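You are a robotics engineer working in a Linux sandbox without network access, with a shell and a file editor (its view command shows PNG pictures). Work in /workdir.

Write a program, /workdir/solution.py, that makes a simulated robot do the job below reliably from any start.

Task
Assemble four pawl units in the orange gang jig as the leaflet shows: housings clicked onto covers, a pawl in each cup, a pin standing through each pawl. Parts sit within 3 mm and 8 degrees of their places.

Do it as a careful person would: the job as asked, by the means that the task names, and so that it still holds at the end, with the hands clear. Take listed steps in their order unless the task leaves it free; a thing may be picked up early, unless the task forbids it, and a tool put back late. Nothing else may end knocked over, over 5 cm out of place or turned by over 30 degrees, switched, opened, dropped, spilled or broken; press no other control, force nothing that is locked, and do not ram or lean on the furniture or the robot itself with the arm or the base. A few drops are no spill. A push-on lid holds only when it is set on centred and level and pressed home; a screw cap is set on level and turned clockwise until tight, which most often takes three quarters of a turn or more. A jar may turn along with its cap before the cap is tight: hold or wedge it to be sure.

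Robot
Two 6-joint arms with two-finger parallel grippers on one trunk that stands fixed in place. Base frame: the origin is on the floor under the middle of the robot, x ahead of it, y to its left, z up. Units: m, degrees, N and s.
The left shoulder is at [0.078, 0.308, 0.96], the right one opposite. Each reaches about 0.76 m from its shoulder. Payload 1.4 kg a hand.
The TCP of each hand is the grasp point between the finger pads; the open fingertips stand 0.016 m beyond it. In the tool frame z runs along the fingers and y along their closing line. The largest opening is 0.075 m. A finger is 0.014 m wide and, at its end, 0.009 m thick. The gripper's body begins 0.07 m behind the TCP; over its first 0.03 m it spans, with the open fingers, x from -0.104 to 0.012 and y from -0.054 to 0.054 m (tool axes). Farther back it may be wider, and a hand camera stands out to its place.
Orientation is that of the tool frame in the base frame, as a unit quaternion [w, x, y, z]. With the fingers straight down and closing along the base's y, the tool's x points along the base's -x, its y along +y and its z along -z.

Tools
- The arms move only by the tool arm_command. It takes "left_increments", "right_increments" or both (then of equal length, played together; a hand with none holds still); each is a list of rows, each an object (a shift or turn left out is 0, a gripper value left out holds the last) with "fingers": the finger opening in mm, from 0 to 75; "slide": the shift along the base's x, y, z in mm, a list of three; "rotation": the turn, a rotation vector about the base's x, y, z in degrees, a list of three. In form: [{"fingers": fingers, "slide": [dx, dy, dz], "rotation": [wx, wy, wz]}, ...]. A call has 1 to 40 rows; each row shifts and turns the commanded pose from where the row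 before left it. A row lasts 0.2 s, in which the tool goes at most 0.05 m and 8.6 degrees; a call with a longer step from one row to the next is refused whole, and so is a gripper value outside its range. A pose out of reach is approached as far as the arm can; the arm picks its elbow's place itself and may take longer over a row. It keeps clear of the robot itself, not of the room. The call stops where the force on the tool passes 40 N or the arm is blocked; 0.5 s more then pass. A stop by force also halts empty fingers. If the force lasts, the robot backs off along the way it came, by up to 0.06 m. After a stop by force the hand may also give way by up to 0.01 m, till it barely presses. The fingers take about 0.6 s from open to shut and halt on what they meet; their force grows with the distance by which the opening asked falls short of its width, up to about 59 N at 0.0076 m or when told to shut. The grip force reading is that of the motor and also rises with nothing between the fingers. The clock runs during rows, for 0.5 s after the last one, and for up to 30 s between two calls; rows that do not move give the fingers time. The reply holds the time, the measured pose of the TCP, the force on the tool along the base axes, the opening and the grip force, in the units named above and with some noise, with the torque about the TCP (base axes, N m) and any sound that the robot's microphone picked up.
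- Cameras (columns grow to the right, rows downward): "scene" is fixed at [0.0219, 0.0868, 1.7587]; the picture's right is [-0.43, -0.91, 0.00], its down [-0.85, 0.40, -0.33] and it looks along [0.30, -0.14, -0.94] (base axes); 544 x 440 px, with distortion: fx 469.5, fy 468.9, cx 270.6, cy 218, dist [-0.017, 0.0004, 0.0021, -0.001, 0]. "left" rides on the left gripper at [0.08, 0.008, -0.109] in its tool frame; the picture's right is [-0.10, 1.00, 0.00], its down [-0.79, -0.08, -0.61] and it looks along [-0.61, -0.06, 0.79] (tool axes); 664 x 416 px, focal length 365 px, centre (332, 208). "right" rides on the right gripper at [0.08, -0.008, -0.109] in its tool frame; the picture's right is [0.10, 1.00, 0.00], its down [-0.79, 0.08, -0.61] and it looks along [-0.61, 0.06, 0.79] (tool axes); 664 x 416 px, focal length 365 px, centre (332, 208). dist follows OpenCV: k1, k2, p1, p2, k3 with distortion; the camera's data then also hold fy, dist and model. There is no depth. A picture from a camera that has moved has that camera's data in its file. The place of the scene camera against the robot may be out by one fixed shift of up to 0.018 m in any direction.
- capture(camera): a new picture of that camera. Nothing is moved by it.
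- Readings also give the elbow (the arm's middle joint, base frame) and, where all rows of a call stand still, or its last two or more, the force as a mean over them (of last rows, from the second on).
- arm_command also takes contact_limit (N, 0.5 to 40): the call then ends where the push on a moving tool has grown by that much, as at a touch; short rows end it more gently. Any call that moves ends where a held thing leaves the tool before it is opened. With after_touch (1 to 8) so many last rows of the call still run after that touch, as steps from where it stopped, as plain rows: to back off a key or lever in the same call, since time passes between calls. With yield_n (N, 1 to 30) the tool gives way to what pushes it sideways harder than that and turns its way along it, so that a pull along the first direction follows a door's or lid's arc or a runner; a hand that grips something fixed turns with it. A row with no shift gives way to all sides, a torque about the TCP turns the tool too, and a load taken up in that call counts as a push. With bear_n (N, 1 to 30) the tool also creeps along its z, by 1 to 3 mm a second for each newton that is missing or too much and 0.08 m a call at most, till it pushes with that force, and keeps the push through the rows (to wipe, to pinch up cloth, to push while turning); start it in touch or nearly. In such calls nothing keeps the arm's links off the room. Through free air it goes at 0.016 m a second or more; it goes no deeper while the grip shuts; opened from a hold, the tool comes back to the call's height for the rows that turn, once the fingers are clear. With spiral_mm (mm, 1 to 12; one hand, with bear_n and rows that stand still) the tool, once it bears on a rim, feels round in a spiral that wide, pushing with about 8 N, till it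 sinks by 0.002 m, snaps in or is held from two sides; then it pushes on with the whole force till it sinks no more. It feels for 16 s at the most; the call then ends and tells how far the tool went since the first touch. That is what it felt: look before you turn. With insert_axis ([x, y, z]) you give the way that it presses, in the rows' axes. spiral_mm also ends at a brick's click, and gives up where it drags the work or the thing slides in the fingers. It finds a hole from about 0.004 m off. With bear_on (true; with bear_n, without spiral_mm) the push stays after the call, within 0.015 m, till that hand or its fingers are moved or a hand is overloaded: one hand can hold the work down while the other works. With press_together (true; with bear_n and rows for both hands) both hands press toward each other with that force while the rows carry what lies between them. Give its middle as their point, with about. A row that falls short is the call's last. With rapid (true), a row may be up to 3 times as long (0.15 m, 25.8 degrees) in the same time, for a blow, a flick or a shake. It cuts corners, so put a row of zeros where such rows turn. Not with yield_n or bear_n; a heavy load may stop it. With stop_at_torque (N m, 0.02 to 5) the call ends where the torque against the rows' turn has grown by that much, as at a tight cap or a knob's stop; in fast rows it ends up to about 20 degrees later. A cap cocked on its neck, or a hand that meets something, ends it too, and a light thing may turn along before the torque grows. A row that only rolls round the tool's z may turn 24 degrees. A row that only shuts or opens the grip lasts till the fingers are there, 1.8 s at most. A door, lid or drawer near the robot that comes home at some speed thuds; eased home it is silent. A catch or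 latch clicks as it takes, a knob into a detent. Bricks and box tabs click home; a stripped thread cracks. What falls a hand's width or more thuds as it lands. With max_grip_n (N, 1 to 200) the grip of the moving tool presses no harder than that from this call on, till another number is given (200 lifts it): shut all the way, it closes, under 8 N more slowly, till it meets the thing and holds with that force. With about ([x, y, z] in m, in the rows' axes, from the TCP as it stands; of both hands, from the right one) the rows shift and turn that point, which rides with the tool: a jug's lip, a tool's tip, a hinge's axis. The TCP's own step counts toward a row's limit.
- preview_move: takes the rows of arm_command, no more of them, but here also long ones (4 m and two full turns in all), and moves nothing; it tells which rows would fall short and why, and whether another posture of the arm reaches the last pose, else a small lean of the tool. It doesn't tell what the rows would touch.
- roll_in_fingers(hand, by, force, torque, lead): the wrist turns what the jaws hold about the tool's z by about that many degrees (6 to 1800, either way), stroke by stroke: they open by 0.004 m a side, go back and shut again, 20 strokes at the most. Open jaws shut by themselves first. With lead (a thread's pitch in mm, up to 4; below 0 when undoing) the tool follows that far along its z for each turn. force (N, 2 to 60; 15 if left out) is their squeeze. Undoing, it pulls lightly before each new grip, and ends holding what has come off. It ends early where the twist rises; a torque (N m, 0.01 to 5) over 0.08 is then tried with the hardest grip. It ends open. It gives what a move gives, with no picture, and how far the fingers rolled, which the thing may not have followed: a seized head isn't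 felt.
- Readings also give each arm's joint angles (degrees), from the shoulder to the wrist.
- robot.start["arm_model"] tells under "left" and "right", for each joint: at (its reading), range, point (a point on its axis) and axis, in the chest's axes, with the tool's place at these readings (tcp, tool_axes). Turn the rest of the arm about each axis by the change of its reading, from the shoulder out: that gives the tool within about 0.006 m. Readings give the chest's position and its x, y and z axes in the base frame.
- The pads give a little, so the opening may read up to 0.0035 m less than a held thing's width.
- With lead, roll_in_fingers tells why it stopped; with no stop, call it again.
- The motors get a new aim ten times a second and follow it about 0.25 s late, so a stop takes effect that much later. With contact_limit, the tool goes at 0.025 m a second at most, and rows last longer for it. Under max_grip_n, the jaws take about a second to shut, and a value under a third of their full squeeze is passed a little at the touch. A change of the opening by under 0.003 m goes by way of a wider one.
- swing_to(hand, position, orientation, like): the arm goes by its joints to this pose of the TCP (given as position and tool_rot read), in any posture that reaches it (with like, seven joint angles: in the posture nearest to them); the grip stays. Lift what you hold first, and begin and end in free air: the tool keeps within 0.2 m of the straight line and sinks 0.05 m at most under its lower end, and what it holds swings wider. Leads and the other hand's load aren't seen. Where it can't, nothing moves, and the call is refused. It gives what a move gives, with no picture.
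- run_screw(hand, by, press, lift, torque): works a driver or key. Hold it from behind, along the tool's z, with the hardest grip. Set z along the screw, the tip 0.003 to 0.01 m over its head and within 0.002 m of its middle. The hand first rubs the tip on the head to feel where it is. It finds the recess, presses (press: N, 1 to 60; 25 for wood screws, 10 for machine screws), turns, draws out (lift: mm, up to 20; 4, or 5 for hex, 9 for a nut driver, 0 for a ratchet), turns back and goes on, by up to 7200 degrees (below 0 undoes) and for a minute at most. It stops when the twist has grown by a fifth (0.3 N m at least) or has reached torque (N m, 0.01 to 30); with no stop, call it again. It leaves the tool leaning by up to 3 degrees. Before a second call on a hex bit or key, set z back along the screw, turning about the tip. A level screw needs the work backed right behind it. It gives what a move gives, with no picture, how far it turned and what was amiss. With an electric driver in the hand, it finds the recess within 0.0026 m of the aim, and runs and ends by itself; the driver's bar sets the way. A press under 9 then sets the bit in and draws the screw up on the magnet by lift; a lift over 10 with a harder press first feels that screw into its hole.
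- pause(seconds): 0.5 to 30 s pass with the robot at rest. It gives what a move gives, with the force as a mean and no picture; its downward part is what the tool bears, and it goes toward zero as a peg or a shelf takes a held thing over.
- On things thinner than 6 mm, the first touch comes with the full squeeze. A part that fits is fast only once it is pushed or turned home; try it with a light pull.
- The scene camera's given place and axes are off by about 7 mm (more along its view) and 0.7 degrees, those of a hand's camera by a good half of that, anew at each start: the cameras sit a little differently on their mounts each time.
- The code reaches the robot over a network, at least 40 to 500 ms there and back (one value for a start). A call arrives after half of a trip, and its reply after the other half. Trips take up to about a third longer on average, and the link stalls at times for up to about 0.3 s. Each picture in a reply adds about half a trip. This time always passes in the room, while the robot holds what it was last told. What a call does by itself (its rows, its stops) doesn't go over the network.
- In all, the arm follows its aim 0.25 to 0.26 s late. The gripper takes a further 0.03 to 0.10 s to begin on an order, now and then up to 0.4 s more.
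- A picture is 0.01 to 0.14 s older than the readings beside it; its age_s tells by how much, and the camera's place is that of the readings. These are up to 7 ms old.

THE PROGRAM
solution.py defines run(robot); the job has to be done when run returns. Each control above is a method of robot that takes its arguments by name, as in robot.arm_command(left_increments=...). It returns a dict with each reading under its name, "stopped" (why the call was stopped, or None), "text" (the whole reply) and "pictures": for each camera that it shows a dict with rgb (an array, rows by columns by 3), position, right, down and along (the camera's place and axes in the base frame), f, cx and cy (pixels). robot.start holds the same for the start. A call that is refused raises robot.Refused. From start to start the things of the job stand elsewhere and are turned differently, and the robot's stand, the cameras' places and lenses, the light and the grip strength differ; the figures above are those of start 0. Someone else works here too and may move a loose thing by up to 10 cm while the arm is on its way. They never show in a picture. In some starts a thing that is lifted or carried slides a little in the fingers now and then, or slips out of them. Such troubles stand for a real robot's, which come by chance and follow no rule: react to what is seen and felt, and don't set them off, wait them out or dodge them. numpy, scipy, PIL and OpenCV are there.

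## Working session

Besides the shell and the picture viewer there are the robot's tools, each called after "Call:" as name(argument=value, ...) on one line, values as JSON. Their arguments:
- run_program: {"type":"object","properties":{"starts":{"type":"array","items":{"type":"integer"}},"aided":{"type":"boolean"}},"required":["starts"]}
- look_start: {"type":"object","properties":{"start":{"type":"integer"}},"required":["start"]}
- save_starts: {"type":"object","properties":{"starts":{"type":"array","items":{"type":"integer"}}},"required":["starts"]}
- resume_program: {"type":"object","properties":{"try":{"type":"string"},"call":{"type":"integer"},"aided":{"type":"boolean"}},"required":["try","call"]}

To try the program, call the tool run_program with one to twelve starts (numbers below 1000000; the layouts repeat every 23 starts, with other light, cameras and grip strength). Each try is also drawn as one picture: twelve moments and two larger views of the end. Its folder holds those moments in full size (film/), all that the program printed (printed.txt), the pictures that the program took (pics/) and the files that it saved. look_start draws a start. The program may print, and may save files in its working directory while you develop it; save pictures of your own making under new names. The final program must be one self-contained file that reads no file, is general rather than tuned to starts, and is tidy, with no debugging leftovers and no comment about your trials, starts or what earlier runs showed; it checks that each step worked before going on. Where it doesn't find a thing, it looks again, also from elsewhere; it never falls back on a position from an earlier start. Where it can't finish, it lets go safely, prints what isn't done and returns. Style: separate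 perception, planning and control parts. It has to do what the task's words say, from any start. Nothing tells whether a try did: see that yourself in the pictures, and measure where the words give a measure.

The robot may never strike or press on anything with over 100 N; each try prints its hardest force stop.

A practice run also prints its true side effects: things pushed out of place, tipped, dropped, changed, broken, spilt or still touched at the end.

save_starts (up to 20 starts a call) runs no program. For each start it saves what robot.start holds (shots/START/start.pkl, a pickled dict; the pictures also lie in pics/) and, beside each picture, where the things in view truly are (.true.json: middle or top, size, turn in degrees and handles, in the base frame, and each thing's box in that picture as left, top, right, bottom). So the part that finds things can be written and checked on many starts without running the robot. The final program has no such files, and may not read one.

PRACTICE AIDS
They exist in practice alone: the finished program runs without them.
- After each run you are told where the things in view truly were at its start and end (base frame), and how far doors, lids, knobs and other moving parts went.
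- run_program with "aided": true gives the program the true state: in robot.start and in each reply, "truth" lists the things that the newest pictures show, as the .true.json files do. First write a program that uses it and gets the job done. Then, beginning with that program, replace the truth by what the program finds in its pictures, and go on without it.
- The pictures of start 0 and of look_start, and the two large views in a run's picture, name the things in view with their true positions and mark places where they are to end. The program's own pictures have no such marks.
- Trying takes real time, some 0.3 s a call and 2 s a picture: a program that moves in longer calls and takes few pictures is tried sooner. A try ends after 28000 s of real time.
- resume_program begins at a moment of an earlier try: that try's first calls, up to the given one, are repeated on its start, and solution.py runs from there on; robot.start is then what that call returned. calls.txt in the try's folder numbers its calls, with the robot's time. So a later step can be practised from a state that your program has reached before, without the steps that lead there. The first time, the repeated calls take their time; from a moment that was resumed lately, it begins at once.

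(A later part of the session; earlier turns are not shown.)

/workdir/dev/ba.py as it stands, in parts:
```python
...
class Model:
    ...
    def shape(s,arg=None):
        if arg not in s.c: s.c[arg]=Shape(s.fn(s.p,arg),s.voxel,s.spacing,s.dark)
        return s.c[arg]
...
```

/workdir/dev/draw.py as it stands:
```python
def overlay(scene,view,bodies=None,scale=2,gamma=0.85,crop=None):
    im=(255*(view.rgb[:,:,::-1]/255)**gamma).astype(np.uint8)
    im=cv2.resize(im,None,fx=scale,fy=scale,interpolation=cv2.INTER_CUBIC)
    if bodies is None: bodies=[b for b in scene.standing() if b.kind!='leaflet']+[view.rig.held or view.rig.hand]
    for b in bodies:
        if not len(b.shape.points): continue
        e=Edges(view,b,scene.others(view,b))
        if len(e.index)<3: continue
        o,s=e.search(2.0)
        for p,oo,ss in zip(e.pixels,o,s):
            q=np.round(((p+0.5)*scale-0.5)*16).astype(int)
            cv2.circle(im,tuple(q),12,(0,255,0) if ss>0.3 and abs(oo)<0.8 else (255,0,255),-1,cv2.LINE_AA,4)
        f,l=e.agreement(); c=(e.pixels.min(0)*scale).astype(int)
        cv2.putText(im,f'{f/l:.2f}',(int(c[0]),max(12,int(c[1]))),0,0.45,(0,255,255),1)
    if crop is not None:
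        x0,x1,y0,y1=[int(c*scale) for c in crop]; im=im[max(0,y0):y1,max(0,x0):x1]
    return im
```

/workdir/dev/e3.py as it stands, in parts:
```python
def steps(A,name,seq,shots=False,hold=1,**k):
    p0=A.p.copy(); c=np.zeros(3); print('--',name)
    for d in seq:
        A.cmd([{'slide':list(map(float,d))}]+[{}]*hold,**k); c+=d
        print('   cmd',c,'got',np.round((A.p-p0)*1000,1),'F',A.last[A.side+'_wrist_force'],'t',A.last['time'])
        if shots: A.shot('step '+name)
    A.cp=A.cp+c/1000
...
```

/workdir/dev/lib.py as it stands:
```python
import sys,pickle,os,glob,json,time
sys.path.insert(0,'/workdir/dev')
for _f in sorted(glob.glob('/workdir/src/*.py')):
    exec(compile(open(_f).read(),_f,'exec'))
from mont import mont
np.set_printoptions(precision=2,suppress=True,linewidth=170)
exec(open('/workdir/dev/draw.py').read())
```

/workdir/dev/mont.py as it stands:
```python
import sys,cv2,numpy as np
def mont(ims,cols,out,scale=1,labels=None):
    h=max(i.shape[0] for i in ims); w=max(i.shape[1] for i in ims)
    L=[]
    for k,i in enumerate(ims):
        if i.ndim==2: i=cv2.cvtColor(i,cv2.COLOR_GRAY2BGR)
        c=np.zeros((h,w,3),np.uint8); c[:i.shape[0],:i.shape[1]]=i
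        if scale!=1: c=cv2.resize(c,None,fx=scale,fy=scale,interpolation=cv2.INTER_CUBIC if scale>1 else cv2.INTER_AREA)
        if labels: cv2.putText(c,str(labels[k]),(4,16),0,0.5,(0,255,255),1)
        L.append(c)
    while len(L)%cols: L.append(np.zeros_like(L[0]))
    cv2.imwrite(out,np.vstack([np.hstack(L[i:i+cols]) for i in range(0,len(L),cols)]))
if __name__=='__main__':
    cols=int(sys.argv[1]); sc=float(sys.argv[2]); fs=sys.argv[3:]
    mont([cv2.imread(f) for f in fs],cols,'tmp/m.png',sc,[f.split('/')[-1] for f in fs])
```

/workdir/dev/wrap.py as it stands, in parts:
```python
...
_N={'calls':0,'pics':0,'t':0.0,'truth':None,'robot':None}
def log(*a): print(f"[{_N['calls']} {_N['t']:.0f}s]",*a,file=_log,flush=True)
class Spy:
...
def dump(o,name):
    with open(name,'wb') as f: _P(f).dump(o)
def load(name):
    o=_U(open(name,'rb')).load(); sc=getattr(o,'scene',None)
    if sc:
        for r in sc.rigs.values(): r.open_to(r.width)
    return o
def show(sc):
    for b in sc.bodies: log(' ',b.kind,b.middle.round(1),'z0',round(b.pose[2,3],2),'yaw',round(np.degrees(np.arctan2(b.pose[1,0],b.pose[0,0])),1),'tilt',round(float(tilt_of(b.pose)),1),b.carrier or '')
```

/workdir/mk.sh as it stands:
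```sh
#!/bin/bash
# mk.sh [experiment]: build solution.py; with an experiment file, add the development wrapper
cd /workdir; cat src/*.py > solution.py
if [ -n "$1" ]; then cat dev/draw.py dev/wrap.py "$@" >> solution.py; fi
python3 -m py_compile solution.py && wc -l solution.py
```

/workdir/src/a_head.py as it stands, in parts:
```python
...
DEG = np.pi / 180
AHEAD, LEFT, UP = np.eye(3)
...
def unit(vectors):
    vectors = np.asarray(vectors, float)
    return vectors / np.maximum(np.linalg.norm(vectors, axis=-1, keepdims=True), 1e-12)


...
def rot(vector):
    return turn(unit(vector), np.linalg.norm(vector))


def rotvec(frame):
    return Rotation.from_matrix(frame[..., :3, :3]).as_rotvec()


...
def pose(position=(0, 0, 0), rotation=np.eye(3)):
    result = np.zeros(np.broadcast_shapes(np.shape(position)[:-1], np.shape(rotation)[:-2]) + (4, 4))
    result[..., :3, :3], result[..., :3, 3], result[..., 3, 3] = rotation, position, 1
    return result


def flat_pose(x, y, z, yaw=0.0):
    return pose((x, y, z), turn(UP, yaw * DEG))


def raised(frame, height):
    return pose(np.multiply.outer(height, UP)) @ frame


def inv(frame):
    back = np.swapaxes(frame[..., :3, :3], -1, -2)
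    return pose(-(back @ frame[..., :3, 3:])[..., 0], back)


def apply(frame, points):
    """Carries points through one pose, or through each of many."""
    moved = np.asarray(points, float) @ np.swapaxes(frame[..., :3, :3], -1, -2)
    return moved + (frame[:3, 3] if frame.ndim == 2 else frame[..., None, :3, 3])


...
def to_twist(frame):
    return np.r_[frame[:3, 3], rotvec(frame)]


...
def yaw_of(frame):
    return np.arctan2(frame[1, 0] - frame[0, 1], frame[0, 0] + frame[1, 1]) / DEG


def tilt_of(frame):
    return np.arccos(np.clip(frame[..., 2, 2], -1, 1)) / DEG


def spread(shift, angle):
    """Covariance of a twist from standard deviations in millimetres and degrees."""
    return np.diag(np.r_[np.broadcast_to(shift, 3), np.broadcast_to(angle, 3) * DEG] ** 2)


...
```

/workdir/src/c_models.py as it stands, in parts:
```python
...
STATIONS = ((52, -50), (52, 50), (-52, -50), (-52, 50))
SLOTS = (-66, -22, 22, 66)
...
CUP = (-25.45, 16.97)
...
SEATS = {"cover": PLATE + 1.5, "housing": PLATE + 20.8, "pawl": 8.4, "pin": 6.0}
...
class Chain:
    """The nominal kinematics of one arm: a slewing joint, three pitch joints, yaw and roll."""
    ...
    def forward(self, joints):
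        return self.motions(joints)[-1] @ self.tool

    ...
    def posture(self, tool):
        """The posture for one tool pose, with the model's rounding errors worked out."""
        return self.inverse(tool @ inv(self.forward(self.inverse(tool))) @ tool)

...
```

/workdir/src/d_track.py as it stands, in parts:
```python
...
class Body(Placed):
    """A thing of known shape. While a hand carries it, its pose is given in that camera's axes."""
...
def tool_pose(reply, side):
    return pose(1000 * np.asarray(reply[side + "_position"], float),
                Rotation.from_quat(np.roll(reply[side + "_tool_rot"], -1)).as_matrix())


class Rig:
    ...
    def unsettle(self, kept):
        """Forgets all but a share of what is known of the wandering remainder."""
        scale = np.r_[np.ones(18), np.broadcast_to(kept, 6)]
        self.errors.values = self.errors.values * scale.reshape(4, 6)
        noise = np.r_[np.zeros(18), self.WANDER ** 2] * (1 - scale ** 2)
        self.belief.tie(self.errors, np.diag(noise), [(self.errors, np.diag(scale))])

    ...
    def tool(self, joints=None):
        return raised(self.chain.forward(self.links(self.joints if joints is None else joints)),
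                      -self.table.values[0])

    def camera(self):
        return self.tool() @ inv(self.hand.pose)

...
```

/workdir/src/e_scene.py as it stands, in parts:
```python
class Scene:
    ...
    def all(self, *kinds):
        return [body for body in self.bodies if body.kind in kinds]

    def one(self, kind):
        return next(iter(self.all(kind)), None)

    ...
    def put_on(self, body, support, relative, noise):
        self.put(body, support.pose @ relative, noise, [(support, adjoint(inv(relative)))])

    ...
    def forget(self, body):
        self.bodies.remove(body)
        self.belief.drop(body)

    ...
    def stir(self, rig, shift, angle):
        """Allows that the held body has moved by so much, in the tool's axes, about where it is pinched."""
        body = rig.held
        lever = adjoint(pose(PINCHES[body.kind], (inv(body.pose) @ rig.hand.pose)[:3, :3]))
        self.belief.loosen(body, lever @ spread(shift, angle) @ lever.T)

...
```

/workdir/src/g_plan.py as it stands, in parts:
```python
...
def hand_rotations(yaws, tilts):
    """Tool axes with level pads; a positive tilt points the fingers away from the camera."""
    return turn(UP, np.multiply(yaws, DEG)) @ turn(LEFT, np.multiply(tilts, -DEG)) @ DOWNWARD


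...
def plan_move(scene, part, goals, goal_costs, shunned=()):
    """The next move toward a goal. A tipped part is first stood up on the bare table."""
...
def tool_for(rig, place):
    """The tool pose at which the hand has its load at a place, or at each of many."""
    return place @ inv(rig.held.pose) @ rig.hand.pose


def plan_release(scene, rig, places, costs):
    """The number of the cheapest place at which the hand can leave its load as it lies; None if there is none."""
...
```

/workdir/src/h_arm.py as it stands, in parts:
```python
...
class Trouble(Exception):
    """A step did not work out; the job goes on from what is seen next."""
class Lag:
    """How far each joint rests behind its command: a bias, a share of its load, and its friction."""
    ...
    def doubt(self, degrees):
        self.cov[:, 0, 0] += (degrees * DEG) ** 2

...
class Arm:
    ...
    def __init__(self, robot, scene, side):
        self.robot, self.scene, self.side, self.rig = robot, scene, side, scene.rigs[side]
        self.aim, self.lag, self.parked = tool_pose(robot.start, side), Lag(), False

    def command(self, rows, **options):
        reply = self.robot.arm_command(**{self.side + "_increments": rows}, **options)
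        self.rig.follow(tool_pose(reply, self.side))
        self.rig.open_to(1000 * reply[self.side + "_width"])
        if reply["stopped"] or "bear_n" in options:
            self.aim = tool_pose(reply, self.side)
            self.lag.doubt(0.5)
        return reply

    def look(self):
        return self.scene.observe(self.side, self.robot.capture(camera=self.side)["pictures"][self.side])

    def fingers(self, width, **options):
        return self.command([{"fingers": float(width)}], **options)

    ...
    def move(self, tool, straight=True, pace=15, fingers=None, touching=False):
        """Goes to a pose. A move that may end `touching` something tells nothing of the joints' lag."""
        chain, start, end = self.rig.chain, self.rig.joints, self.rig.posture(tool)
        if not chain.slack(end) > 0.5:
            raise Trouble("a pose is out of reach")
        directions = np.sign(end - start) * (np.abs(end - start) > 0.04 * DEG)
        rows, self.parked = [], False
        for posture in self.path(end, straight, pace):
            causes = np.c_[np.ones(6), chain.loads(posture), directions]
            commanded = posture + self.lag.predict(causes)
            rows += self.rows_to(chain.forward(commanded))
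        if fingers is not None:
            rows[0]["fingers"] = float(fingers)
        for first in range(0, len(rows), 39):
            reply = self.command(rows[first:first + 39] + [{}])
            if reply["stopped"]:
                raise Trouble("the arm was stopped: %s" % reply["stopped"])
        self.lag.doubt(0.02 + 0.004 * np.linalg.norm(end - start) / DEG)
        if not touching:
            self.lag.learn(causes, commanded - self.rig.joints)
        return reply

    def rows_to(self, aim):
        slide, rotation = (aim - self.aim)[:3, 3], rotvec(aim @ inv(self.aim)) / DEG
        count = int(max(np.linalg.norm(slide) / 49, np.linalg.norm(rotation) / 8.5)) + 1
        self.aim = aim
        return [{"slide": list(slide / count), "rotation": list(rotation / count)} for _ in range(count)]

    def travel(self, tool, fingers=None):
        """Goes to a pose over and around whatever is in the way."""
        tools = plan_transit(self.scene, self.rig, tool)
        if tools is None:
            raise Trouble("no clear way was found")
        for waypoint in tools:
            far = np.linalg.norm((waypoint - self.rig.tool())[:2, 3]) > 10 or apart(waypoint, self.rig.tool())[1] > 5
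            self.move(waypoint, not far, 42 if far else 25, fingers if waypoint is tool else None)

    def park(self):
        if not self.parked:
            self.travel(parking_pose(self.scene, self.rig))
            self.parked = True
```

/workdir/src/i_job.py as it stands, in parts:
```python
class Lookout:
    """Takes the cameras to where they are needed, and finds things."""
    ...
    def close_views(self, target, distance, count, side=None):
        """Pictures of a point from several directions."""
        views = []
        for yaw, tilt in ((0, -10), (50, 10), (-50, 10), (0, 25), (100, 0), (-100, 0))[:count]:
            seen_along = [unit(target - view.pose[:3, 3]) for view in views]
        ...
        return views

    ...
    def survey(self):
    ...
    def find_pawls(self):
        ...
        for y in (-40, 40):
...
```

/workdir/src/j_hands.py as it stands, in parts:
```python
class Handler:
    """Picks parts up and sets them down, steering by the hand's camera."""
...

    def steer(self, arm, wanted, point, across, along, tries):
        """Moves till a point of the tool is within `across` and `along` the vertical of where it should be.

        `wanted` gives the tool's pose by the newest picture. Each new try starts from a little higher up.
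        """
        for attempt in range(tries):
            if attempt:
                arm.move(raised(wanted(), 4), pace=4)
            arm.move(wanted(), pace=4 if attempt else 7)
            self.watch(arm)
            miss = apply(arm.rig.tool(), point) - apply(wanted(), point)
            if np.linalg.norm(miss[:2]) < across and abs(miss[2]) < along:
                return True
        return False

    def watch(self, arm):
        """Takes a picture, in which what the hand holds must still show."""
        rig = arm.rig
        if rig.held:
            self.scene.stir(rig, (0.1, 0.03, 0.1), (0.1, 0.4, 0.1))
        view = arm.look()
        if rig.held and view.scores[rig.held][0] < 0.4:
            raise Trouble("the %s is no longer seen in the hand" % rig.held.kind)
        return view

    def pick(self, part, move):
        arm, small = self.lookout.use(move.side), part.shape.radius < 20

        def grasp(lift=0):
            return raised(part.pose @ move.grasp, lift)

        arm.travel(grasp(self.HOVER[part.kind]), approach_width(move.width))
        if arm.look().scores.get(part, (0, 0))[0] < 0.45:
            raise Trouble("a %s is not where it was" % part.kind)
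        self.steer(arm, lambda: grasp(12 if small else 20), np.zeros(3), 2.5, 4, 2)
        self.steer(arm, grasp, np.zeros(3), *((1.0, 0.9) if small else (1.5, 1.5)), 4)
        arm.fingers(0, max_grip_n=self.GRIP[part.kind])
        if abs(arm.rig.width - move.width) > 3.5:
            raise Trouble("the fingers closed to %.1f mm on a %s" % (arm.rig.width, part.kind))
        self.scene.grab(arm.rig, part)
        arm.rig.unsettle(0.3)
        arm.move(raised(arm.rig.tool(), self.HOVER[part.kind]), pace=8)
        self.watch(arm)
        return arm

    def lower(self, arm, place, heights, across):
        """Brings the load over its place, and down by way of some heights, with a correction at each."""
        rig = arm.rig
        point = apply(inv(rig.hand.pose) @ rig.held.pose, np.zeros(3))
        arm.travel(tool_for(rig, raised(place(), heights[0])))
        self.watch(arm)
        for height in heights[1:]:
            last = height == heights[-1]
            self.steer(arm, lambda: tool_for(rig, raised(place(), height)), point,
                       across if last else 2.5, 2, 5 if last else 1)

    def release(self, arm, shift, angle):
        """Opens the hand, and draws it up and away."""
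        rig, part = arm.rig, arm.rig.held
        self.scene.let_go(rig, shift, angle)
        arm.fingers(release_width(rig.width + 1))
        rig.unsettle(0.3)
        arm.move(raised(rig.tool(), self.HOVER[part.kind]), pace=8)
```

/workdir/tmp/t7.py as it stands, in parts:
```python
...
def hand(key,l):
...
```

```bash
cd /workdir && cat > tmp/w11.py <<'E'
exec(open('/workdir/dev/lib.py').read())
for s in (0,5):
    D,cd=pickle.load(open(f'runs/012_start{s}/D.pkl','rb')); ch=Chain.__new__(Chain); ch.__dict__=cd
    for half in (D[:len(D)//2],D[len(D)//2:]):
        if s==0 and half[0] is D[0]:
            q0=half[0][1][-1]
            for tag,qs,q,F,t in half[:38]: print(tag,((qs[-1]-q0)/DEG)[0].round(2),(q-q0)/DEG,F)
        for name in ('slow','d1','d2','d2l','d3'):
            E=np.array([np.r_[(ch.forward(q)-ch.forward(qs[-1]))[:3,3],(qs[-1]-q)/DEG] for tag,qs,q,F,t in half if tag==name])
            print(s,name.ljust(4),'mean',E.mean(0),'sd',E.std(0,ddof=1))
E
python3 tmp/w11.py
```

```text
init 0.0 [0.43 0.26 0.14 0.45 0.31 0.23] [0.6, -0.7, -0.8]
up 0.05 [ 0.29 -0.03  0.14  0.28  0.24  0.2 ] [-2.0, 0.2, 0.2]
up 0.1 [ 0.33 -0.01  0.09  0.31  0.24  0.13] [0.1, -0.2, -0.2]
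up 0.15 [ 0.35 -0.02  0.12  0.28  0.25  0.14] [0.7, -0.8, 0.9]
up 0.2 [ 0.32 -0.05  0.32  0.12  0.24  0.12] [0.7, 0.7, 0.4]
up 0.25 [0.4  0.04 0.22 0.6  0.43 0.19] [-2.0, 0.5, -0.5]
up 0.3 [0.32 0.01 0.26 0.48 0.32 0.11] [-0.3, 0.1, -0.3]
up 0.35 [ 0.36 -0.    0.28  0.35  0.33  0.04] [0.4, 0.5, 0.4]
up 0.4 [0.47 0.12 0.39 0.47 0.3  0.14] [-1.8, 0.5, 0.5]
up 0.45 [0.45 0.07 0.48 0.3  0.31 0.13] [0.1, -0.2, 0.6]
up 0.5 [0.47 0.1  0.78 0.21 0.29 0.14] [-0.8, 0.5, -0.9]
up 0.55 [0.3  0.19 0.71 0.41 0.26 0.09] [-2.8, -0.7, -0.6]
up 0.6 [0.51 0.08 0.87 0.25 0.28 0.18] [-1.5, -0.2, 0.2]
up 0.65 [0.45 0.6  0.67 0.62 0.31 0.23] [-2.2, 0.5, 0.4]
up 0.7 [0.45 0.62 0.64 0.63 0.31 0.23] [-0.2, 1.1, 0.3]
rest 0.7 [0.45 0.64 0.61 0.64 0.31 0.23] [-0.2, 0.4, 0.5]
rest 0.7 [0.45 0.64 0.61 0.64 0.31 0.23] [-0.8, 0.8, 0.7]
rest 0.7 [0.47 0.64 0.61 0.64 0.31 0.25] [-0.8, -0.3, 0.1]
down 0.65 [0.51 0.58 0.67 0.65 0.43 0.29] [-1.2, -0.3, -0.2]
down 0.6 [0.55 0.78 0.51 0.52 0.67 0.33] [-0.5, 0.6, 1.1]
down 0.55 [0.29 0.65 0.71 0.32 0.45 0.3 ] [2.7, -0.3, 0.0]
down 0.5 [0.33 0.74 0.62 0.43 0.44 0.23] [0.1, -1.1, -0.4]
down 0.45 [0.33 0.74 0.6  0.45 0.44 0.23] [0.1, -0.6, -0.7]
down 0.4 [0.34 0.64 0.38 0.42 0.48 0.35] [2.5, 0.4, 0.1]
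down 0.35 [0.33 0.63 0.42 0.39 0.48 0.34] [-0.4, 0.0, 0.8]
down 0.3 [0.26 0.67 0.34 0.44 0.48 0.27] [0.4, -0.5, -0.5]
down 0.25 [0.27 0.65 0.3  0.38 0.49 0.28] [-0.2, -0.6, -1.2]
down 0.2 [0.24 0.58 0.24 0.27 0.4  0.26] [-0.8, 0.8, -1.2]
down 0.15 [ 0.24  0.57 -0.09  0.27  0.44  0.26] [3.1, 0.2, -0.6]
down 0.1 [ 0.31  0.68 -0.18  0.37  0.42  0.22] [0.9, 0.3, 0.3]
down 0.05 [ 0.29  0.18  0.27 -0.17  0.37  0.31] [-1.2, -0.8, 0.7]
down 0.0 [ 0.28  0.26  0.16 -0.13  0.37  0.3 ] [-0.3, 0.0, -0.2]
down -0.05 [ 0.17  0.26  0.14 -0.11  0.37  0.3 ] [0.1, -0.6, 0.9]
down -0.1 [ 0.2   0.2   0.08 -0.11  0.38  0.34] [-0.1, -0.8, -0.3]
down -0.15 [ 0.1   0.25 -0.28  0.09  0.39  0.24] [-1.3, -0.9, -2.0]
down -0.2 [ 0.1   0.18 -0.22 -0.02  0.4   0.24] [0.3, -0.7, -0.2]
down -0.25 [ 0.03 -0.08 -0.22 -0.35  0.24  0.29] [1.4, 0.6, -0.1]
down -0.3 [-0.06 -0.1  -0.22 -0.34  0.23  0.21] [0.7, -1.7, -0.5]
0 slow mean [ 0.83 -1.02  2.09 -0.28  0.26  0.21 -0.18 -0.29 -0.33] sd [0.53 0.82 0.57 0.16 0.17 0.16 0.12 0.15 0.19]
0 d1   mean [ 0.2  -0.59  0.51 -0.05 -0.06  0.2  -0.2   0.06 -0.12] sd [0.52 0.52 0.74 0.09 0.1  0.18 0.17 0.07 0.14]
0 d2   mean [ 0.65 -0.55  0.1  -0.05 -0.1   0.17 -0.04  0.05 -0.08] sd [0.39 0.46 0.7  0.08 0.12 0.08 0.1  0.03 0.1 ]
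0 d2l  mean [ 0.63 -1.07  0.31 -0.1  -0.18  0.32 -0.2   0.1  -0.21] sd [0.58 0.39 0.87 0.07 0.14 0.19 0.19 0.09 0.09]
0 d3   mean [ 0.69 -0.6   0.16 -0.03 -0.21  0.32 -0.2   0.07 -0.22] sd [0.94 0.58 0.35 0.09 0.09 0.17 0.17 0.07 0.08]
0 slow mean [ 0.77 -1.68  2.32 -0.18  0.16  0.23 -0.07 -0.07 -0.4 ] sd [0.83 0.59 1.64 0.11 0.17 0.26 0.17 0.15 0.16]
0 d1   mean [-0.42 -1.05 -1.54 -0.09 -0.17 -0.08  0.14  0.1  -0.15] sd [1.14 0.27 1.81 0.06 0.14 0.52 0.38 0.13 0.04]
0 d2   mean [ 0.21 -1.4  -0.65 -0.14 -0.28  0.32 -0.17  0.04 -0.21] sd [0.5  0.28 1.22 0.04 0.13 0.3  0.28 0.1  0.1 ]
0 d2l  mean [ 0.77 -1.23 -0.88 -0.09 -0.28  0.24  0.06  0.09 -0.16] sd [0.71 0.35 0.94 0.05 0.07 0.2  0.24 0.09 0.1 ]
0 d3   mean [ 0.51 -1.32 -0.82 -0.09 -0.34  0.38 -0.15  0.15 -0.09] sd [0.63 0.75 1.04 0.08 0.08 0.28 0.26 0.09 0.1 ]
5 slow mean [ 1.08 -1.18  2.55 -0.25  0.37  0.2  -0.15 -0.23 -0.51] sd [0.67 0.47 0.8  0.12 0.05 0.18 0.16 0.13 0.14]
5 d1   mean [ 0.53 -1.39  0.13 -0.17 -0.18  0.27 -0.15  0.06 -0.31] sd [0.62 0.23 0.97 0.08 0.18 0.17 0.21 0.07 0.06]
5 d2   mean [ 0.88 -0.83 -0.57 -0.1  -0.4   0.4  -0.18  0.   -0.25] sd [0.7  0.42 0.77 0.09 0.22 0.3  0.22 0.11 0.13]
5 d2l  mean [ 1.57 -0.78 -0.54 -0.06 -0.46  0.49 -0.13  0.05 -0.19] sd [0.45 0.18 0.53 0.05 0.1  0.12 0.08 0.04 0.08]
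5 d3   mean [ 1.62 -0.67 -0.96 -0.05 -0.47  0.41 -0.    0.03 -0.18] sd [0.32 0.2  0.44 0.04 0.07 0.15 0.16 0.09 0.07]
5 slow mean [ 1.89 -1.59  1.69 -0.24 -0.14  0.6  -0.17 -0.34 -0.36] sd [0.32 0.24 0.78 0.06 0.13 0.17 0.16 0.12 0.14]
5 d1   mean [ 0.66 -0.47 -2.21 -0.01 -0.44  0.22  0.09  0.06 -0.1 ] sd [0.31 0.46 0.84 0.05 0.14 0.12 0.09 0.11 0.1 ]
5 d2   mean [ 1.6  -0.55 -1.53  0.03 -0.46  0.38  0.1   0.15 -0.05] sd [0.62 0.31 0.99 0.07 0.15 0.28 0.22 0.17 0.11]
5 d2l  mean [ 0.61 -0.11 -2.71  0.03 -0.48  0.17  0.13  0.09  0.04] sd [0.57 0.22 1.21 0.04 0.05 0.25 0.27 0.11 0.08]
5 d3   mean [ 1.44 -0.06 -1.7   0.07 -0.52  0.46 -0.05  0.1   0.02] sd [0.66 0.43 0.7  0.05 0.12 0.33 0.28 0.08 0.07]
```

```bash
cd /workdir && cat > dev/x3.py <<'E'
SAVE=False
def run(robot):
    L=Lookout(Spy(robot)); A=L.arms['left']; ch=A.rig.chain
    A.move(pose((400,240,120),hand_rotations(0,0)),False,40)
    def test(name,rowsf,n=8,**k):
        P=[];J=[];t0=_N['t']
        for i in range(n):
            r=A.command(rowsf(i),**k); P.append(np.array(r['left_position'])*1000); J.append(r['left_joint angles'])
        P=np.array(P); log(name,'t',round((_N['t']-t0)/n,2),'mean',P.mean(0),'sd',P.std(0),'\n',(P-P[0]).T.round(1),'\n',np.std(J,0))
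    test('zero',lambda i:[{}])
    test('tiny1',lambda i:[{'slide':[0.01*(-1)**i,0,0]}])
    test('tiny1+0',lambda i:[{'slide':[0.01*(-1)**i,0,0]},{}])
    test('tiny6',lambda i:[{'slide':[0.01*(-1)**i,0,0]}]*6)
    test('.2',lambda i:[{'slide':[0.2*(-1)**i,0,0]}])
    test('.2 lim',lambda i:[{'slide':[0.2*(-1)**i,0,0]}],contact_limit=30)
    test('x.3',lambda i:[{'slide':[0.3,0,0]}],14)
    test('y.3',lambda i:[{'slide':[0,0.3,0]}],14)
    test('z.3',lambda i:[{'slide':[0,0,-0.3]}],14)
    test('fing',lambda i:[{'fingers':20+10*(i%2)}])
    test('updown',lambda i:[{'slide':[0,0,4]}]*2+[{'slide':[0,0,-1]}]*8)
    test('updown slow',lambda i:[{'slide':[0,0,4]}]*2+[{'slide':[0,0,-.25]}]*32)
    test('updown fast',lambda i:[{'slide':[0,0,8]},{},{'slide':[0,0,-8]}])
    test('updown lim',lambda i:[{'slide':[0,0,4]}]*2+[{'slide':[0,0,-1]}]*8,contact_limit=30)
E
./mk.sh dev/x3.py
```

```text
1929 solution.py
```

Call:
run_program(starts=[12])

```text
start 12: the program ran to its end; ended at 218 s after 131 calls; force stops 0; side effects: none; picture: runs/013_start12/film.png
truly, at the start (base frame, m): small cover middle [0.363, -0.201, 0.75], turned -173.0 degrees; hub pawl middle [0.595, 0.254, 0.761], turned -90.0 degrees; small cover middle [0.663, -0.314, 0.75], turned 24.0 degrees; hub pawl middle [0.596, 0.21, 0.761], turned -50.0 degrees; small cover middle [0.462, -0.239, 0.75], turned -11.0 degrees; hub pawl middle [0.597, 0.168, 0.761], turned -10.0 degrees; small cover middle [0.455, -0.392, 0.75], turned -174.0 degrees; hub pawl middle [0.597, 0.125, 0.761], turned 30.0 degrees; small housing middle [0.332, 0.184, 0.757], turned -105.0 degrees; small housing middle [0.457, 0.145, 0.757], turned 163.0 degrees; small housing middle [0.562, 0.389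, 0.757], turned -74.0 degrees; small housing middle [0.391, 0.355, 0.757], turned -82.0 degrees
truly, at the end (base frame, m): small cover middle [0.363, -0.201, 0.75], turned -173.0 degrees; hub pawl middle [0.595, 0.254, 0.761], turned -90.0 degrees; small cover middle [0.663, -0.314, 0.75], turned 24.0 degrees; small cover middle [0.462, -0.239, 0.75], turned -11.0 degrees; small cover middle [0.455, -0.392, 0.75], turned -174.0 degrees; hub pawl middle [0.597, 0.125, 0.761], turned 30.0 degrees; small housing middle [0.332, 0.184, 0.757], turned -105.0 degrees; small housing middle [0.457, 0.145, 0.757], turned 163.0 degrees; small housing middle [0.562, 0.389, 0.757], turned -74.0 degrees; small housing middle [0.391, 0.355, 0.757], turned -82.0 degrees
```

```bash
cd /workdir && cat runs/013*/log.txt | sed -E 's/ +/ /g'
```

```text
[1 3s] move l [400. 240. 120.] by 238.5 err [ 0.1 -0.47 1.09] rot [-0.01 -0.02 0.04] F [-2.2, 0.7, 0.6] w 74.8
[9 11s] zero t 0.91 mean [400.02 238.24 861.16] sd [0.07 0.05 0.05] 
 [[ 0. 0.1 0.1 0.1 0.1 0.2 0.2 0.2]
 [ 0. 0. 0. -0.1 -0.1 -0.1 -0.1 -0.1]
 [ 0. 0. 0. 0.1 0.1 0.1 0.1 0.1]] 
 [0. 0.05 0. 0. 0. 0. 0. ]
[17 18s] tiny1 t 0.91 mean [400.23 238.06 861.2 ] sd [0.07 0.05 0. ] 
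 [[ 0. 0.1 0.1 0.1 0.1 0.2 0.2 0.2]
 [ 0. 0. 0. 0. 0. -0.1 -0.1 -0.1]
 [ 0. 0. 0. 0. 0. 0. 0. 0. ]] 
 [0. 0. 0. 0. 0. 0. 0.]
[25 27s] tiny1+0 t 1.11 mean [400.54 237.84 860.45] sd [0.15 0.1 0.43] 
 [[ 0. 0. 0.2 0.3 0.3 0.3 0.4 0.4]
 [ 0. 0. -0.2 -0.2 -0.2 -0.2 -0.2 -0.3]
 [ 0. 0. -1. -1. -1. -1. -1. -1. ]] 
 [0. 0.04 0. 0. 0.04 0. 0. ]
[33 42s] tiny6 t 1.91 mean [400.85 237.62 860.2 ] sd [0.09 0.07 0. ] 
 [[ 0. 0.1 0.1 0.1 0.2 0.2 0.2 0.3]
 [ 0. 0. 0. -0.1 -0.1 -0.1 -0.1 -0.2]
 [ 0. 0. 0. 0. 0. 0. 0. 0. ]] 
 [0.04 0. 0. 0.03 0. 0. 0. ]
[41 50s] .2 t 0.94 mean [400.88 236.8 860.4 ] sd [0.1 0.1 0. ] 
 [[0. 0.1 0. 0. 0. 0.1 0.1 0.3]
 [0. 0.2 0.2 0.2 0.2 0.2 0.2 0.4]
 [0. 0. 0. 0. 0. 0. 0. 0. ]] 
 [0.04 0. 0. 0.03 0. 0. 0. ]
[49 57s] .2 lim t 0.91 mean [400.81 236.79 860.09] sd [0.12 0.11 0.11] 
 [[ 0. -0.3 -0.4 -0.3 -0.4 -0.3 -0.3 -0.3]
 [ 0. -0.3 -0.4 -0.2 -0.2 -0.2 -0.2 -0.2]
 [ 0. -0.2 -0.4 -0.3 -0.2 -0.2 -0.2 -0.2]] 
 [0.05 0. 0. 0. 0.05 0. 0.04]
[63 70s] x.3 t 0.91 mean [403.04 236.65 860.47] sd [1.07 0.18 0.26] 
 [[ 0. 1.1 1.2 1.2 1.2 2.2 2.5 2.5 2.9 3.1 3.1 3.3 3.5 3.5]
 [ 0. 0.1 0.1 0. -0.1 0.1 -0.2 -0.2 -0.5 -0.2 -0.2 -0.4 -0.3 -0.3]
 [ 0. 0.3 0.4 0.2 0.2 0.2 0.1 0.1 1. 0.5 0.5 0.5 0.6 0.6]] 
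 [0.03 0.17 0. 0.28 0.1 0. 0.03]
[77 82s] y.3 t 0.91 mean [405.5 237.84 860.3 ] sd [0.23 0.85 0.27] 
 [[ 0. 0.1 0.2 0.2 0.3 0. -0.1 -0.1 -0.1 0.6 0.3 0.4 0.5 0.5]
 [ 0. 0.4 0.4 0.4 1. 1.2 1.2 1.2 1.2 2.2 2.2 2.2 2.5 2.7]
 [ 0. 0. 0. 0. 0. -0.8 -0.6 -0.6 -0.6 -0.5 -0.2 -0.3 -0.3 -0.3]] 
 [0.11 0.07 0. 0.05 0.06 0. 0.12]
[91 95s] z.3 t 0.91 mean [405.24 240.19 859.15] sd [0.44 0.14 0.68] 
 [[ 0. 0. 0. 0. 0. 0. 0. 0. 0.6 0.6 0.5 0.7 1.2 1.2]
 [ 0. 0. 0. 0. 0. 0. 0. 0. -0.2 -0.2 -0.1 0.2 -0.2 0.3]
 [ 0. -0.2 -0.1 -0.1 -0.1 -0.2 -0.2 -0.2 -0.8 -1.1 -1.1 -1.1 -1.6 -2.3]] 
 [0.03 0.03 0. 0.1 0.22 0. 0.06]
[99 104s] fing t 1.11 mean [405.4 240.88 855.66] sd [0.39 0.17 0.34] 
 [[ 0. -0.5 -0.5 -1.1 -1. -1.1 -1.1 -1.1]
 [ 0. -0.3 -0.3 0.1 0.2 0.1 0. 0. ]
 [ 0. 0.1 -0.1 -0.7 -0.7 -0.7 -0.7 -0.7]] 
 [0.03 0. 0. 0.13 0.08 0.03 0. ]
[107 126s] updown t 2.71 mean [406.11 240.5 856.77] sd [0.6 0.32 0.61] 
 [[ 0. 1.5 0.9 0.4 -0.1 0.6 1.5 0.1]
 [ 0. -0.5 -0.9 -0.4 -0.6 -0.1 -1. -0.5]
 [ 0. 1.1 0.6 0.5 -0.4 0.7 1.5 -0.2]] 
 [0.04 0.05 0. 0.16 0.08 0. 0.04]
[115 186s] updown slow t 7.51 mean [405.5 240.51 863.34] sd [0.59 0.34 3.81] 
 [[ 0. -0.6 -0.4 -1.3 -1. -0.4 0.8 -0.3]
 [ 0. -0.6 -0.2 -0.2 0. -1. 0.1 -0.4]
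 [ 0. 1.6 3. 4.6 6.2 8.2 10.1 11.4]] 
 [0.07 0.28 0. 0.49 0.74 0. 0.04]
[123 196s] updown fast t 1.31 mean [406.59 240.45 869.34] sd [0.65 0.43 0.57] 
 [[ 0. -0.8 -0.7 -0.5 0.7 -0.3 0.9 -1. ]
 [ 0. -0.9 -0.3 -0.9 -1.5 -0.5 -0.7 -0.4]
 [ 0. -0.3 -0.9 -0.3 0.8 0.3 0.9 -0.2]] 
 [0.07 0.03 0. 0.18 0.13 0. 0.04]
[131 218s] updown lim t 2.71 mean [405.65 240.53 869.39] sd [0.83 0.23 0.79] 
 [[ 0. -1.1 -0.8 -0.5 -1.9 -2.4 -1.1 0.2]
 [ 0. -0.1 0.1 0.2 0.3 0.6 0.1 -0.2]
 [ 0. -0.4 0.4 0.1 -0.4 -1.7 -0.2 1.3]] 
 [0.05 0. 0. 0.2 0.12 0. 0.05]
```

```bash
cd /workdir && cat > dev/x3.py <<'E'
SAVE=False
def run(robot):
    L=Lookout(Spy(robot)); A=L.arms['left']; ch=A.rig.chain
    A.move(pose((400,240,120),hand_rotations(0,0)),False,40)
    def T(r): return tool_pose(r,'left')
    a=T(A.command([{'rotation':[0,0,1]}]*3))
    for v in (0.004,0.04,0.06,0.14,0.16,0.25,0.44):
        b=T(A.command([{'rotation':[0,0,v]}]*36+[{'rotation':[0,0,-4]},{},{'rotation':[0,0,2]},{'rotation':[0,0,2]}])); log('rot',v,rotvec(b@inv(a))/DEG/36*100); a=b
    a=T(A.command([{'slide':[0,3,0]}]*3))
    for v in (0.04,0.06,0.14,0.16,0.44):
        b=T(A.command([{'slide':[0,v,0]}]*36+[{'slide':[0,-8,0]},{},{'slide':[0,4,0]},{'slide':[0,4,0]}])); log('slide',v,(b-a)[:3,3]/36*100); a=b
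    A.aim=a; A.move(pose((400,240,120),hand_rotations(0,0)),False,40); rng=np.random.default_rng(0); D=[]
    def play(tag,qs):
        rows=[]
        for q in qs:
            aim=ch.forward(q); slide,rotation=(aim-A.aim)[:3,3].round(1),(rotvec(aim@inv(A.aim))/DEG).round(1)
            A.aim=pose(A.aim[:3,3]+slide,rot(rotation*DEG)@A.aim[:3,:3]); rows.append({'slide':list(slide),'rotation':list(rotation)})
        r=A.command(rows); D.append((tag,np.array([ch.posture(A.aim)]),A.rig.joints.copy(),r['left_wrist_force'],r['time']))
    for P,R in (((360,260,120),hand_rotations(0,0)),((500,200,120),hand_rotations(-40,20))):
        A.move(pose(P,R),False,40); q0=A.rig.joints.copy()
        up=np.sign(ch.posture(raised(ch.forward(q0),5))-q0+1e-5)
        amp=lambda a,n,rep:np.r_[np.repeat(np.linspace(a,a/8,n)*(-1.)**np.arange(n),rep),0]
        for name,prof in (('slow',np.r_[1,1,1,.85,.7,.55,.4,.25,.1,0,0,0]),('d1',amp(.8,20,1)),('d2',amp(.65,10,2)),('d2l',amp(.65,18,2)),('d3',amp(.55,12,3))):
            for t in range(8):
                q=q0+rng.normal(size=6)*0.25*DEG
                play(name,[q+up*a*DEG for a in prof])
    pickle.dump((D,ch.__dict__),open('D.pkl','wb'))
E
./mk.sh dev/x3.py; sed -i 's/for s in (0,5)/for s in (12,)/; s/012_start/014_start/' tmp/w11.py
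```

```text
1933 solution.py
```

Call:
run_program(starts=[12])

```text
start 12: the program ran to its end; ended at 587 s after 98 calls; force stops 0; side effects: none; picture: runs/014_start12/film.png
truly, at the start (base frame, m): small cover middle [0.363, -0.201, 0.75], turned -173.0 degrees; hub pawl middle [0.595, 0.254, 0.761], turned -90.0 degrees; small cover middle [0.663, -0.314, 0.75], turned 24.0 degrees; hub pawl middle [0.596, 0.21, 0.761], turned -50.0 degrees; small cover middle [0.462, -0.239, 0.75], turned -11.0 degrees; hub pawl middle [0.597, 0.168, 0.761], turned -10.0 degrees; small cover middle [0.455, -0.392, 0.75], turned -174.0 degrees; hub pawl middle [0.597, 0.125, 0.761], turned 30.0 degrees; small housing middle [0.332, 0.184, 0.757], turned -105.0 degrees; small housing middle [0.457, 0.145, 0.757], turned 163.0 degrees; small housing middle [0.562, 0.389, 0.757], turned -74.0 degrees; small housing middle [0.391, 0.355, 0.757], turned -82.0 degrees
truly, at the end (base frame, m): small cover middle [0.363, -0.201, 0.75], turned -173.0 degrees; hub pawl middle [0.595, 0.254, 0.761], turned -90.0 degrees; small cover middle [0.663, -0.314, 0.75], turned 24.0 degrees; small cover middle [0.462, -0.239, 0.75], turned -11.0 degrees; small cover middle [0.455, -0.392, 0.75], turned -174.0 degrees; small housing middle [0.332, 0.184, 0.757], turned -105.0 degrees; small housing middle [0.457, 0.145, 0.757], turned 163.0 degrees; small housing middle [0.562, 0.389, 0.757], turned -74.0 degrees; small housing middle [0.391, 0.355, 0.757], turned -82.0 degrees; leaflet middle [0.788, -0.006, 0.873], turned -78.0 degrees
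```

```bash
cd /workdir && cat runs/014*/log.txt | sed -E 's/ +/ /g' | head -14; python3 tmp/w11.py
```

```text
[1 4s] move l [400. 240. 120.] by 238.5 err [ 2.4 -0.86 0.69] rot [-0.24 -0.36 0.16] F [3.3, -0.4, 0.8] w 74.8
[3 14s] rot 0.004 [0. 0. 0.]
[4 22s] rot 0.04 [-0.01 0.01 4.15]
[5 31s] rot 0.06 [-0.02 0.33 5.09]
[6 40s] rot 0.14 [-0.33 0.01 14.38]
[7 48s] rot 0.16 [ 0.3 0.08 15.72]
[8 57s] rot 0.25 [-0.35 -0. 24.91]
[9 66s] rot 0.44 [ 0.3 -0.12 44.63]
[11 76s] slide 0.04 [-2.5 0.28 -1.39]
[12 84s] slide 0.06 [0.56 6.39 2.78]
[13 93s] slide 0.14 [ 1.67 12.78 1.39]
[14 102s] slide 0.16 [ 0. 21.11 -0.83]
[15 111s] slide 0.44 [-0.28 36.67 -1.67]
[16 114s] move l [400. 240. 120.] by 31.3 err [-3. 1.18 0.21] rot [ 0.47 0.36 -0.1 ] F [-0.1, 0.6, 0.7] w 74.8
12 slow mean [ 1.11  1.26  2.75  0.08  0.29  0.33 -0.36 -0.31  0.07] sd [0.63 0.71 0.63 0.14 0.07 0.17 0.14 0.09 0.16]
12 d1   mean [ 0.    1.94  1.02  0.26  0.07  0.14 -0.29 -0.11  0.3 ] sd [0.58 0.43 0.47 0.06 0.12 0.09 0.12 0.07 0.11]
12 d2   mean [-0.3   1.84  0.63  0.25  0.05  0.07 -0.23 -0.1   0.26] sd [0.51 0.63 0.72 0.09 0.1  0.11 0.13 0.11 0.14]
12 d2l  mean [-0.25  1.79  0.28  0.26  0.01  0.04 -0.16 -0.04  0.34] sd [0.66 0.54 0.72 0.08 0.15 0.2  0.2  0.07 0.09]
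12 d3   mean [-0.25  1.85  0.74  0.27  0.05  0.1  -0.26 -0.04  0.32] sd [0.7  0.39 0.83 0.08 0.13 0.23 0.17 0.06 0.1 ]
12 slow mean [ 0.52  0.74  3.34  0.04  0.44  0.01 -0.11 -0.2  -0.04] sd [0.7  0.49 0.76 0.12 0.11 0.07 0.21 0.22 0.17]
12 d1   mean [ 0.43  1.71  1.2   0.2   0.13  0.07 -0.14 -0.02  0.18] sd [0.76 0.66 0.83 0.11 0.12 0.3  0.23 0.11 0.11]
12 d2   mean [ 0.02  1.76  0.8   0.22  0.13 -0.03 -0.12  0.04  0.14] sd [0.94 0.32 1.61 0.06 0.19 0.24 0.22 0.09 0.11]
12 d2l  mean [ 0.35  1.82  0.62  0.22  0.03  0.1  -0.18  0.01  0.27] sd [0.81 0.4  1.32 0.07 0.15 0.28 0.18 0.09 0.15]
12 d3   mean [ 0.25  2.06  0.42  0.25  0.01  0.1  -0.21  0.02  0.25] sd [0.6  0.54 1.04 0.04 0.12 0.24 0.23 0.1  0.11]
```

```bash
cd /workdir && cat > ed.py <<'E'
def sub(f,a,b):
    f='/workdir/src/'+[x for x in __import__('os').listdir('/workdir/src') if x.startswith(f)][0]
    s=open(f).read(); assert s.count(a)==1,(f,s.count(a),a); open(f,'w').write(s.replace(a,b))
def between(f,a,b,new):
    f='/workdir/src/'+[x for x in __import__('os').listdir('/workdir/src') if x.startswith(f)][0]
    s=open(f).read(); assert s.count(a)==1,(f,s.count(a),a); i=s.index(a); j=s.index(b,i+len(a)) if b else len(s); open(f,'w').write(s[:i]+new+s[j:])
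E
python3 - <<'E'
from ed import *
between('h','    def rows_to(self, aim):','    def travel(','''    def rows_to(self, aim):
        """Rows that take the commanded pose to a new one, in the robot's own smallest steps."""
        slide, rotation = (aim - self.aim)[:3, 3], rotvec(aim @ inv(self.aim)) / DEG
        count = int(max(np.linalg.norm(slide) / 49, np.linalg.norm(rotation) / 8.5)) + 1
        slide, rotation = np.round(slide / count, 1), np.round(rotation / count, 2)
        self.aim = pose(self.aim[:3, 3] + count * slide, rot(count * rotation * DEG) @ self.aim[:3, :3])
        return [{"slide": slide.tolist(), "rotation": rotation.tolist()} for _ in range(count)]

    def shift(self, offset, rows=1):
        """Shifts the commanded pose as it stands, so that each joint keeps its lag."""
        self.command([row for _ in range(rows) for row in self.rows_to(pose(offset / rows) @ self.aim)])

    def creep(self, tool, point, across, along):
        """Nudges a point of the tool to within `across` and `along` the vertical of where a pose has it.

        It sinks only while it is nearly on line. Returns whether it got there, unhindered.
        """
        first_lag = (self.aim - self.rig.tool())[:3, 3]
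        for _ in range(40):
            miss = apply(tool, point) - apply(self.rig.tool(), point)
            off = np.linalg.norm(miss[:2])
            if off < across and abs(miss[2]) < along:
                return True
            if np.linalg.norm((self.aim - self.rig.tool())[:3, 3] - first_lag) > 8:
                break
            step = np.clip(0.55 * miss, (-1, -1, -1.2 * (off < across + 0.5)), 1)
            self.shift(step)
        return False

''')
between('h','        if reply["stopped"] or "bear_n"','        return reply','''        self.snaps += "snap" in reply["text"]
        if reply["stopped"]:
            self.aim = tool_pose(reply, self.side)
            self.lag.doubt(0.5)
            raise Trouble("the arm was stopped: %s" % reply["stopped"])
''')
sub('h','''            if reply["stopped"]:
                raise Trouble("the arm was stopped: %s" % reply["stopped"])
        self.lag''','        self.lag')
sub('h','self.aim, self.lag, self.parked = tool_pose(robot.start, side), Lag(), False','self.aim, self.lag = tool_pose(robot.start, side), Lag()\n        self.parked, self.snaps = False, 0')
sub('h','''            self.travel(parking''','''            self.travel(parking''')
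between('j','    def steer(self','    def watch(','''    def steer(self, arm, wanted, point, across, along):
        """Brings a point of the tool to where `wanted`, the tool's pose by the newest picture, has it."""
        for _ in range(4):
            miss = apply(arm.rig.tool(), point) - apply(wanted(), point)
            if np.linalg.norm(miss[:2]) < across and abs(miss[2]) < along:
                return True
            free = arm.creep(wanted(), point, 0.7 * across, 0.7 * along)
            self.watch(arm)
            if not free:
                break
        return False

''')
between('j','        self.steer(arm, lambda: grasp(12','        arm.fingers(0','''        for lift in (8 if small else 16, 1):
            arm.move(grasp(lift), pace=7)
            arm.look()
        self.steer(arm, grasp, np.zeros(3), *((0.9, 0.7) if small else (1.4, 1.4)))
''')
between('j','    def lower(self','    def release(','''    def lower(self, arm, place, entry, across):
        """Lines the load up at the height `entry` over its place, and brings it down."""
        rig, part = arm.rig, arm.rig.held

        def over(height):
            return tool_for(rig, raised(place(), height))

        arm.travel(over(entry + 24))
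        self.watch(arm)
        arm.move(over(entry + 1), pace=7)
        self.watch(arm)
        foot = (inv(rig.hand.pose) @ part.pose)[:3, 3]
        self.steer(arm, lambda: over(entry), foot, across, 1.3)
        if part.shape.radius < 20:
            arm.creep(over(0), foot, across, 0.6)
        else:
            arm.move(over(-1.5), pace=4, touching=True)
        rig.unsettle(0.5)
        self.scene.stir(rig, 0.3, 0.7)
        self.watch(arm)

    def press(self, arm):
        """Bears down on the load, harder each time, till it snaps home."""
        rest, snaps = arm.aim, arm.snaps
        for depth in (13, 12, 15, 15):
            if arm.snaps == snaps:
                arm.shift(-depth * UP, 6)
        arm.shift((rest - arm.aim)[:3, 3], 4)

''')
E
cat > src/k_job.py <<'E'


class Job:
    """Builds the units in the leaflet's order: all covers, all housings, all pawls, all pins."""

    ORDER = ("cover", "housing", "pawl", "pin")
    # How high over its seat each part is lined up, and how exactly.
    ENTRIES = {"cover": (24, 1.0), "housing": (17, 0.8), "pawl": (8.5, 0.55), "pin": (14, 0.6)}

    def __init__(self, robot):
        self.lookout = Lookout(robot)
        self.scene, self.handler = self.lookout.scene, Handler(self.lookout)
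        self.units = [{} for _ in STATIONS]
        self.shunned = collections.defaultdict(list)

    def seat(self, kind, station):
        if kind in ("cover", "housing"):
            return self.scene.one("jig").pose @ flat_pose(*STATIONS[station], SEATS[kind])
        return self.units[station]["housing"].pose @ flat_pose(*CUP, SEATS[kind])

    def open_stations(self, kind):
        step = self.ORDER.index(kind)
        return [station for station, unit in enumerate(self.units) if len(unit) == step]

    def loose(self, kind):
        return [part for part in self.scene.all(kind) if not any(unit.get(kind) is part for unit in self.units)]

    def goals(self, kind):
        """The ways to leave a part at an open station: (station, pose from the seat), pose and cost of each."""
        ways = [(np.eye(4), 0)]
        if kind == "pawl":
            ways = [(pose(drop * UP), (drop / 3) ** 2) for drop in (1, 2, 3, 4)]
        elif kind == "pin":
            ways = [(flat_pose(0, 0, 0, yaw), 0) for yaw in range(0, 360, 30)]
        rows = [((station, way), self.seat(kind, station) @ way, cost)
                for station in self.open_stations(kind) for way, cost in ways]
        labels, places, costs = zip(*rows)
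        return labels, np.array(places), np.array(costs, float)

    def fetch(self, kind):
        """Picks up a loose part; returns the arm and the move that was planned."""
        _, places, costs = self.goals(kind)
        jig = self.scene.one("jig")
        for part in sorted(self.loose(kind), key=lambda part: (len(self.shunned[part]), tilt_of(part.pose) > 12,
                                                               np.linalg.norm(part.middle - jig.middle))):
            move = plan_move(self.scene, part, places, costs, self.shunned[part])
            if move:
                return self.handler.pick(part, move), move
        raise Trouble("no %s can be picked up" % kind)

    def set_down(self, arm, wanted):
        part = arm.rig.held
        self.handler.lower(arm, lambda: wanted, 6, 2)
        self.handler.release(arm, 1, 4)
        arm.look()

    def deliver(self, arm, move):
        part, kind = arm.rig.held, arm.rig.held.kind
        labels, places, costs = self.goals(kind)
        index = plan_release(self.scene, arm.rig, places, costs) if move.index is not None else None
        if index is None:
            return self.set_down(arm, move.goal)
        (station, way), (entry, across), snaps = labels[index], self.ENTRIES[kind], arm.snaps
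        self.handler.lower(arm, lambda: self.seat(kind, station) @ way, entry - way[2, 3], across)
        if kind == "housing" and arm.snaps == snaps:
            self.handler.press(arm)
        self.handler.release(arm, (0.6, 0.6, 1.5), 2)
        arm.look()
        self.units[station][kind] = part
        if kind == "housing":
            self.scene.forget(self.units[station]["cover"])

    def run(self):
        self.lookout.survey()
        for kind in self.ORDER:
            if kind == "pawl":
                self.lookout.find_pawls()
            if kind == "pin":
                self.lookout.find_pins()
            for _ in range(12):
                if self.open_stations(kind):
                    self.deliver(*self.fetch(kind))


def run(robot):
    Job(robot).run()
E
cat >> src/i_job.py <<'E'

    def find_pins(self):
        rack = self.scene.one("rack")
        for y in SLOTS:
            self.scene.put_on(Body("pin", None), rack, flat_pose(0, y, 8), spread(0.3, (2, 2, 0)))
        self.close_views(rack.middle, 185, 2)
E
cat > dev/x4.py <<'E'
SAVE=True
def tru(name,near):
    c=[t for t in _N['truth'] or [] if name in t['name']]
    if c:
        t=min(c,key=lambda t:np.linalg.norm(np.array(t['centre'])*1000-(0,0,740)-near)); log('   TRUE',t['name'],np.array(t['centre'])*1000-(0,0,740),t['yaw'],t['tilt'],np.array(t['foot_top_z'])*1000-740)
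def hook(cls,name,after,before=None):
    f=getattr(cls,name)
    def g(*a,**k):
        b=before(*a,**k) if before else None
        r=f(*a,**k); after(b,r,*a,**k); return r
    setattr(cls,name,g)
hook(Arm,'creep',lambda b,r,s,tool,pt,*a:log('creep',r,'n',_N['calls']-b[0],'from',b[1],'to',apply(s.rig.tool(),pt)-apply(tool,pt)),lambda s,tool,pt,*a:(_N['calls'],apply(s.rig.tool(),pt)-apply(tool,pt)))
hook(Handler,'pick',lambda b,arm,s,part,mv:log('PICKED',part.kind,'w',arm.rig.width,'inhand',to_twist(inv(mv.grasp)@inv(part.pose)@arm.rig.hand.pose)*[1,1,1,57.3,57.3,57.3]),
     lambda s,part,mv:log('PICK',part.kind,part.middle,'tilt',round(float(tilt_of(part.pose))),mv.side,mv.index,'w',mv.width,'goal',mv.goal[:3,3],'lean',round(180-float(tilt_of(part.pose@mv.grasp))),round(180-float(tilt_of(mv.goal@mv.grasp)))))
def _low(b,r,s,arm,place,*a):
    x=inv(place())@arm.rig.camera()@arm.rig.held.pose; log('DOWN',x[:3,3],'yaw',round(yaw_of(x),1),'tilt',round(float(tilt_of(x)),1))
hook(Handler,'lower',_low)
def _del(part,r,s,arm,mv):
    for st,u in enumerate(s.units):
        if u.get(part.kind) is part:
            x=inv(s.seat(part.kind,st))@part.pose; log('SEATED',part.kind,st,x[:3,3],'yaw',round(yaw_of(x),1),'tilt',round(float(tilt_of(x)),1))
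    tru(part.kind,part.middle); dump(s,f'ck{_N["calls"]}.pkl')
hook(Job,'deliver',_del,lambda s,arm,mv:arm.rig.held)
def run(robot):
    J=Job(Spy(robot))
    try: J.run()
    except Exception: traceback.print_exc()
    show(J.scene); dump(J,'state.pkl')
E
./mk.sh dev/x4.py
```

```text
2067 solution.py
```

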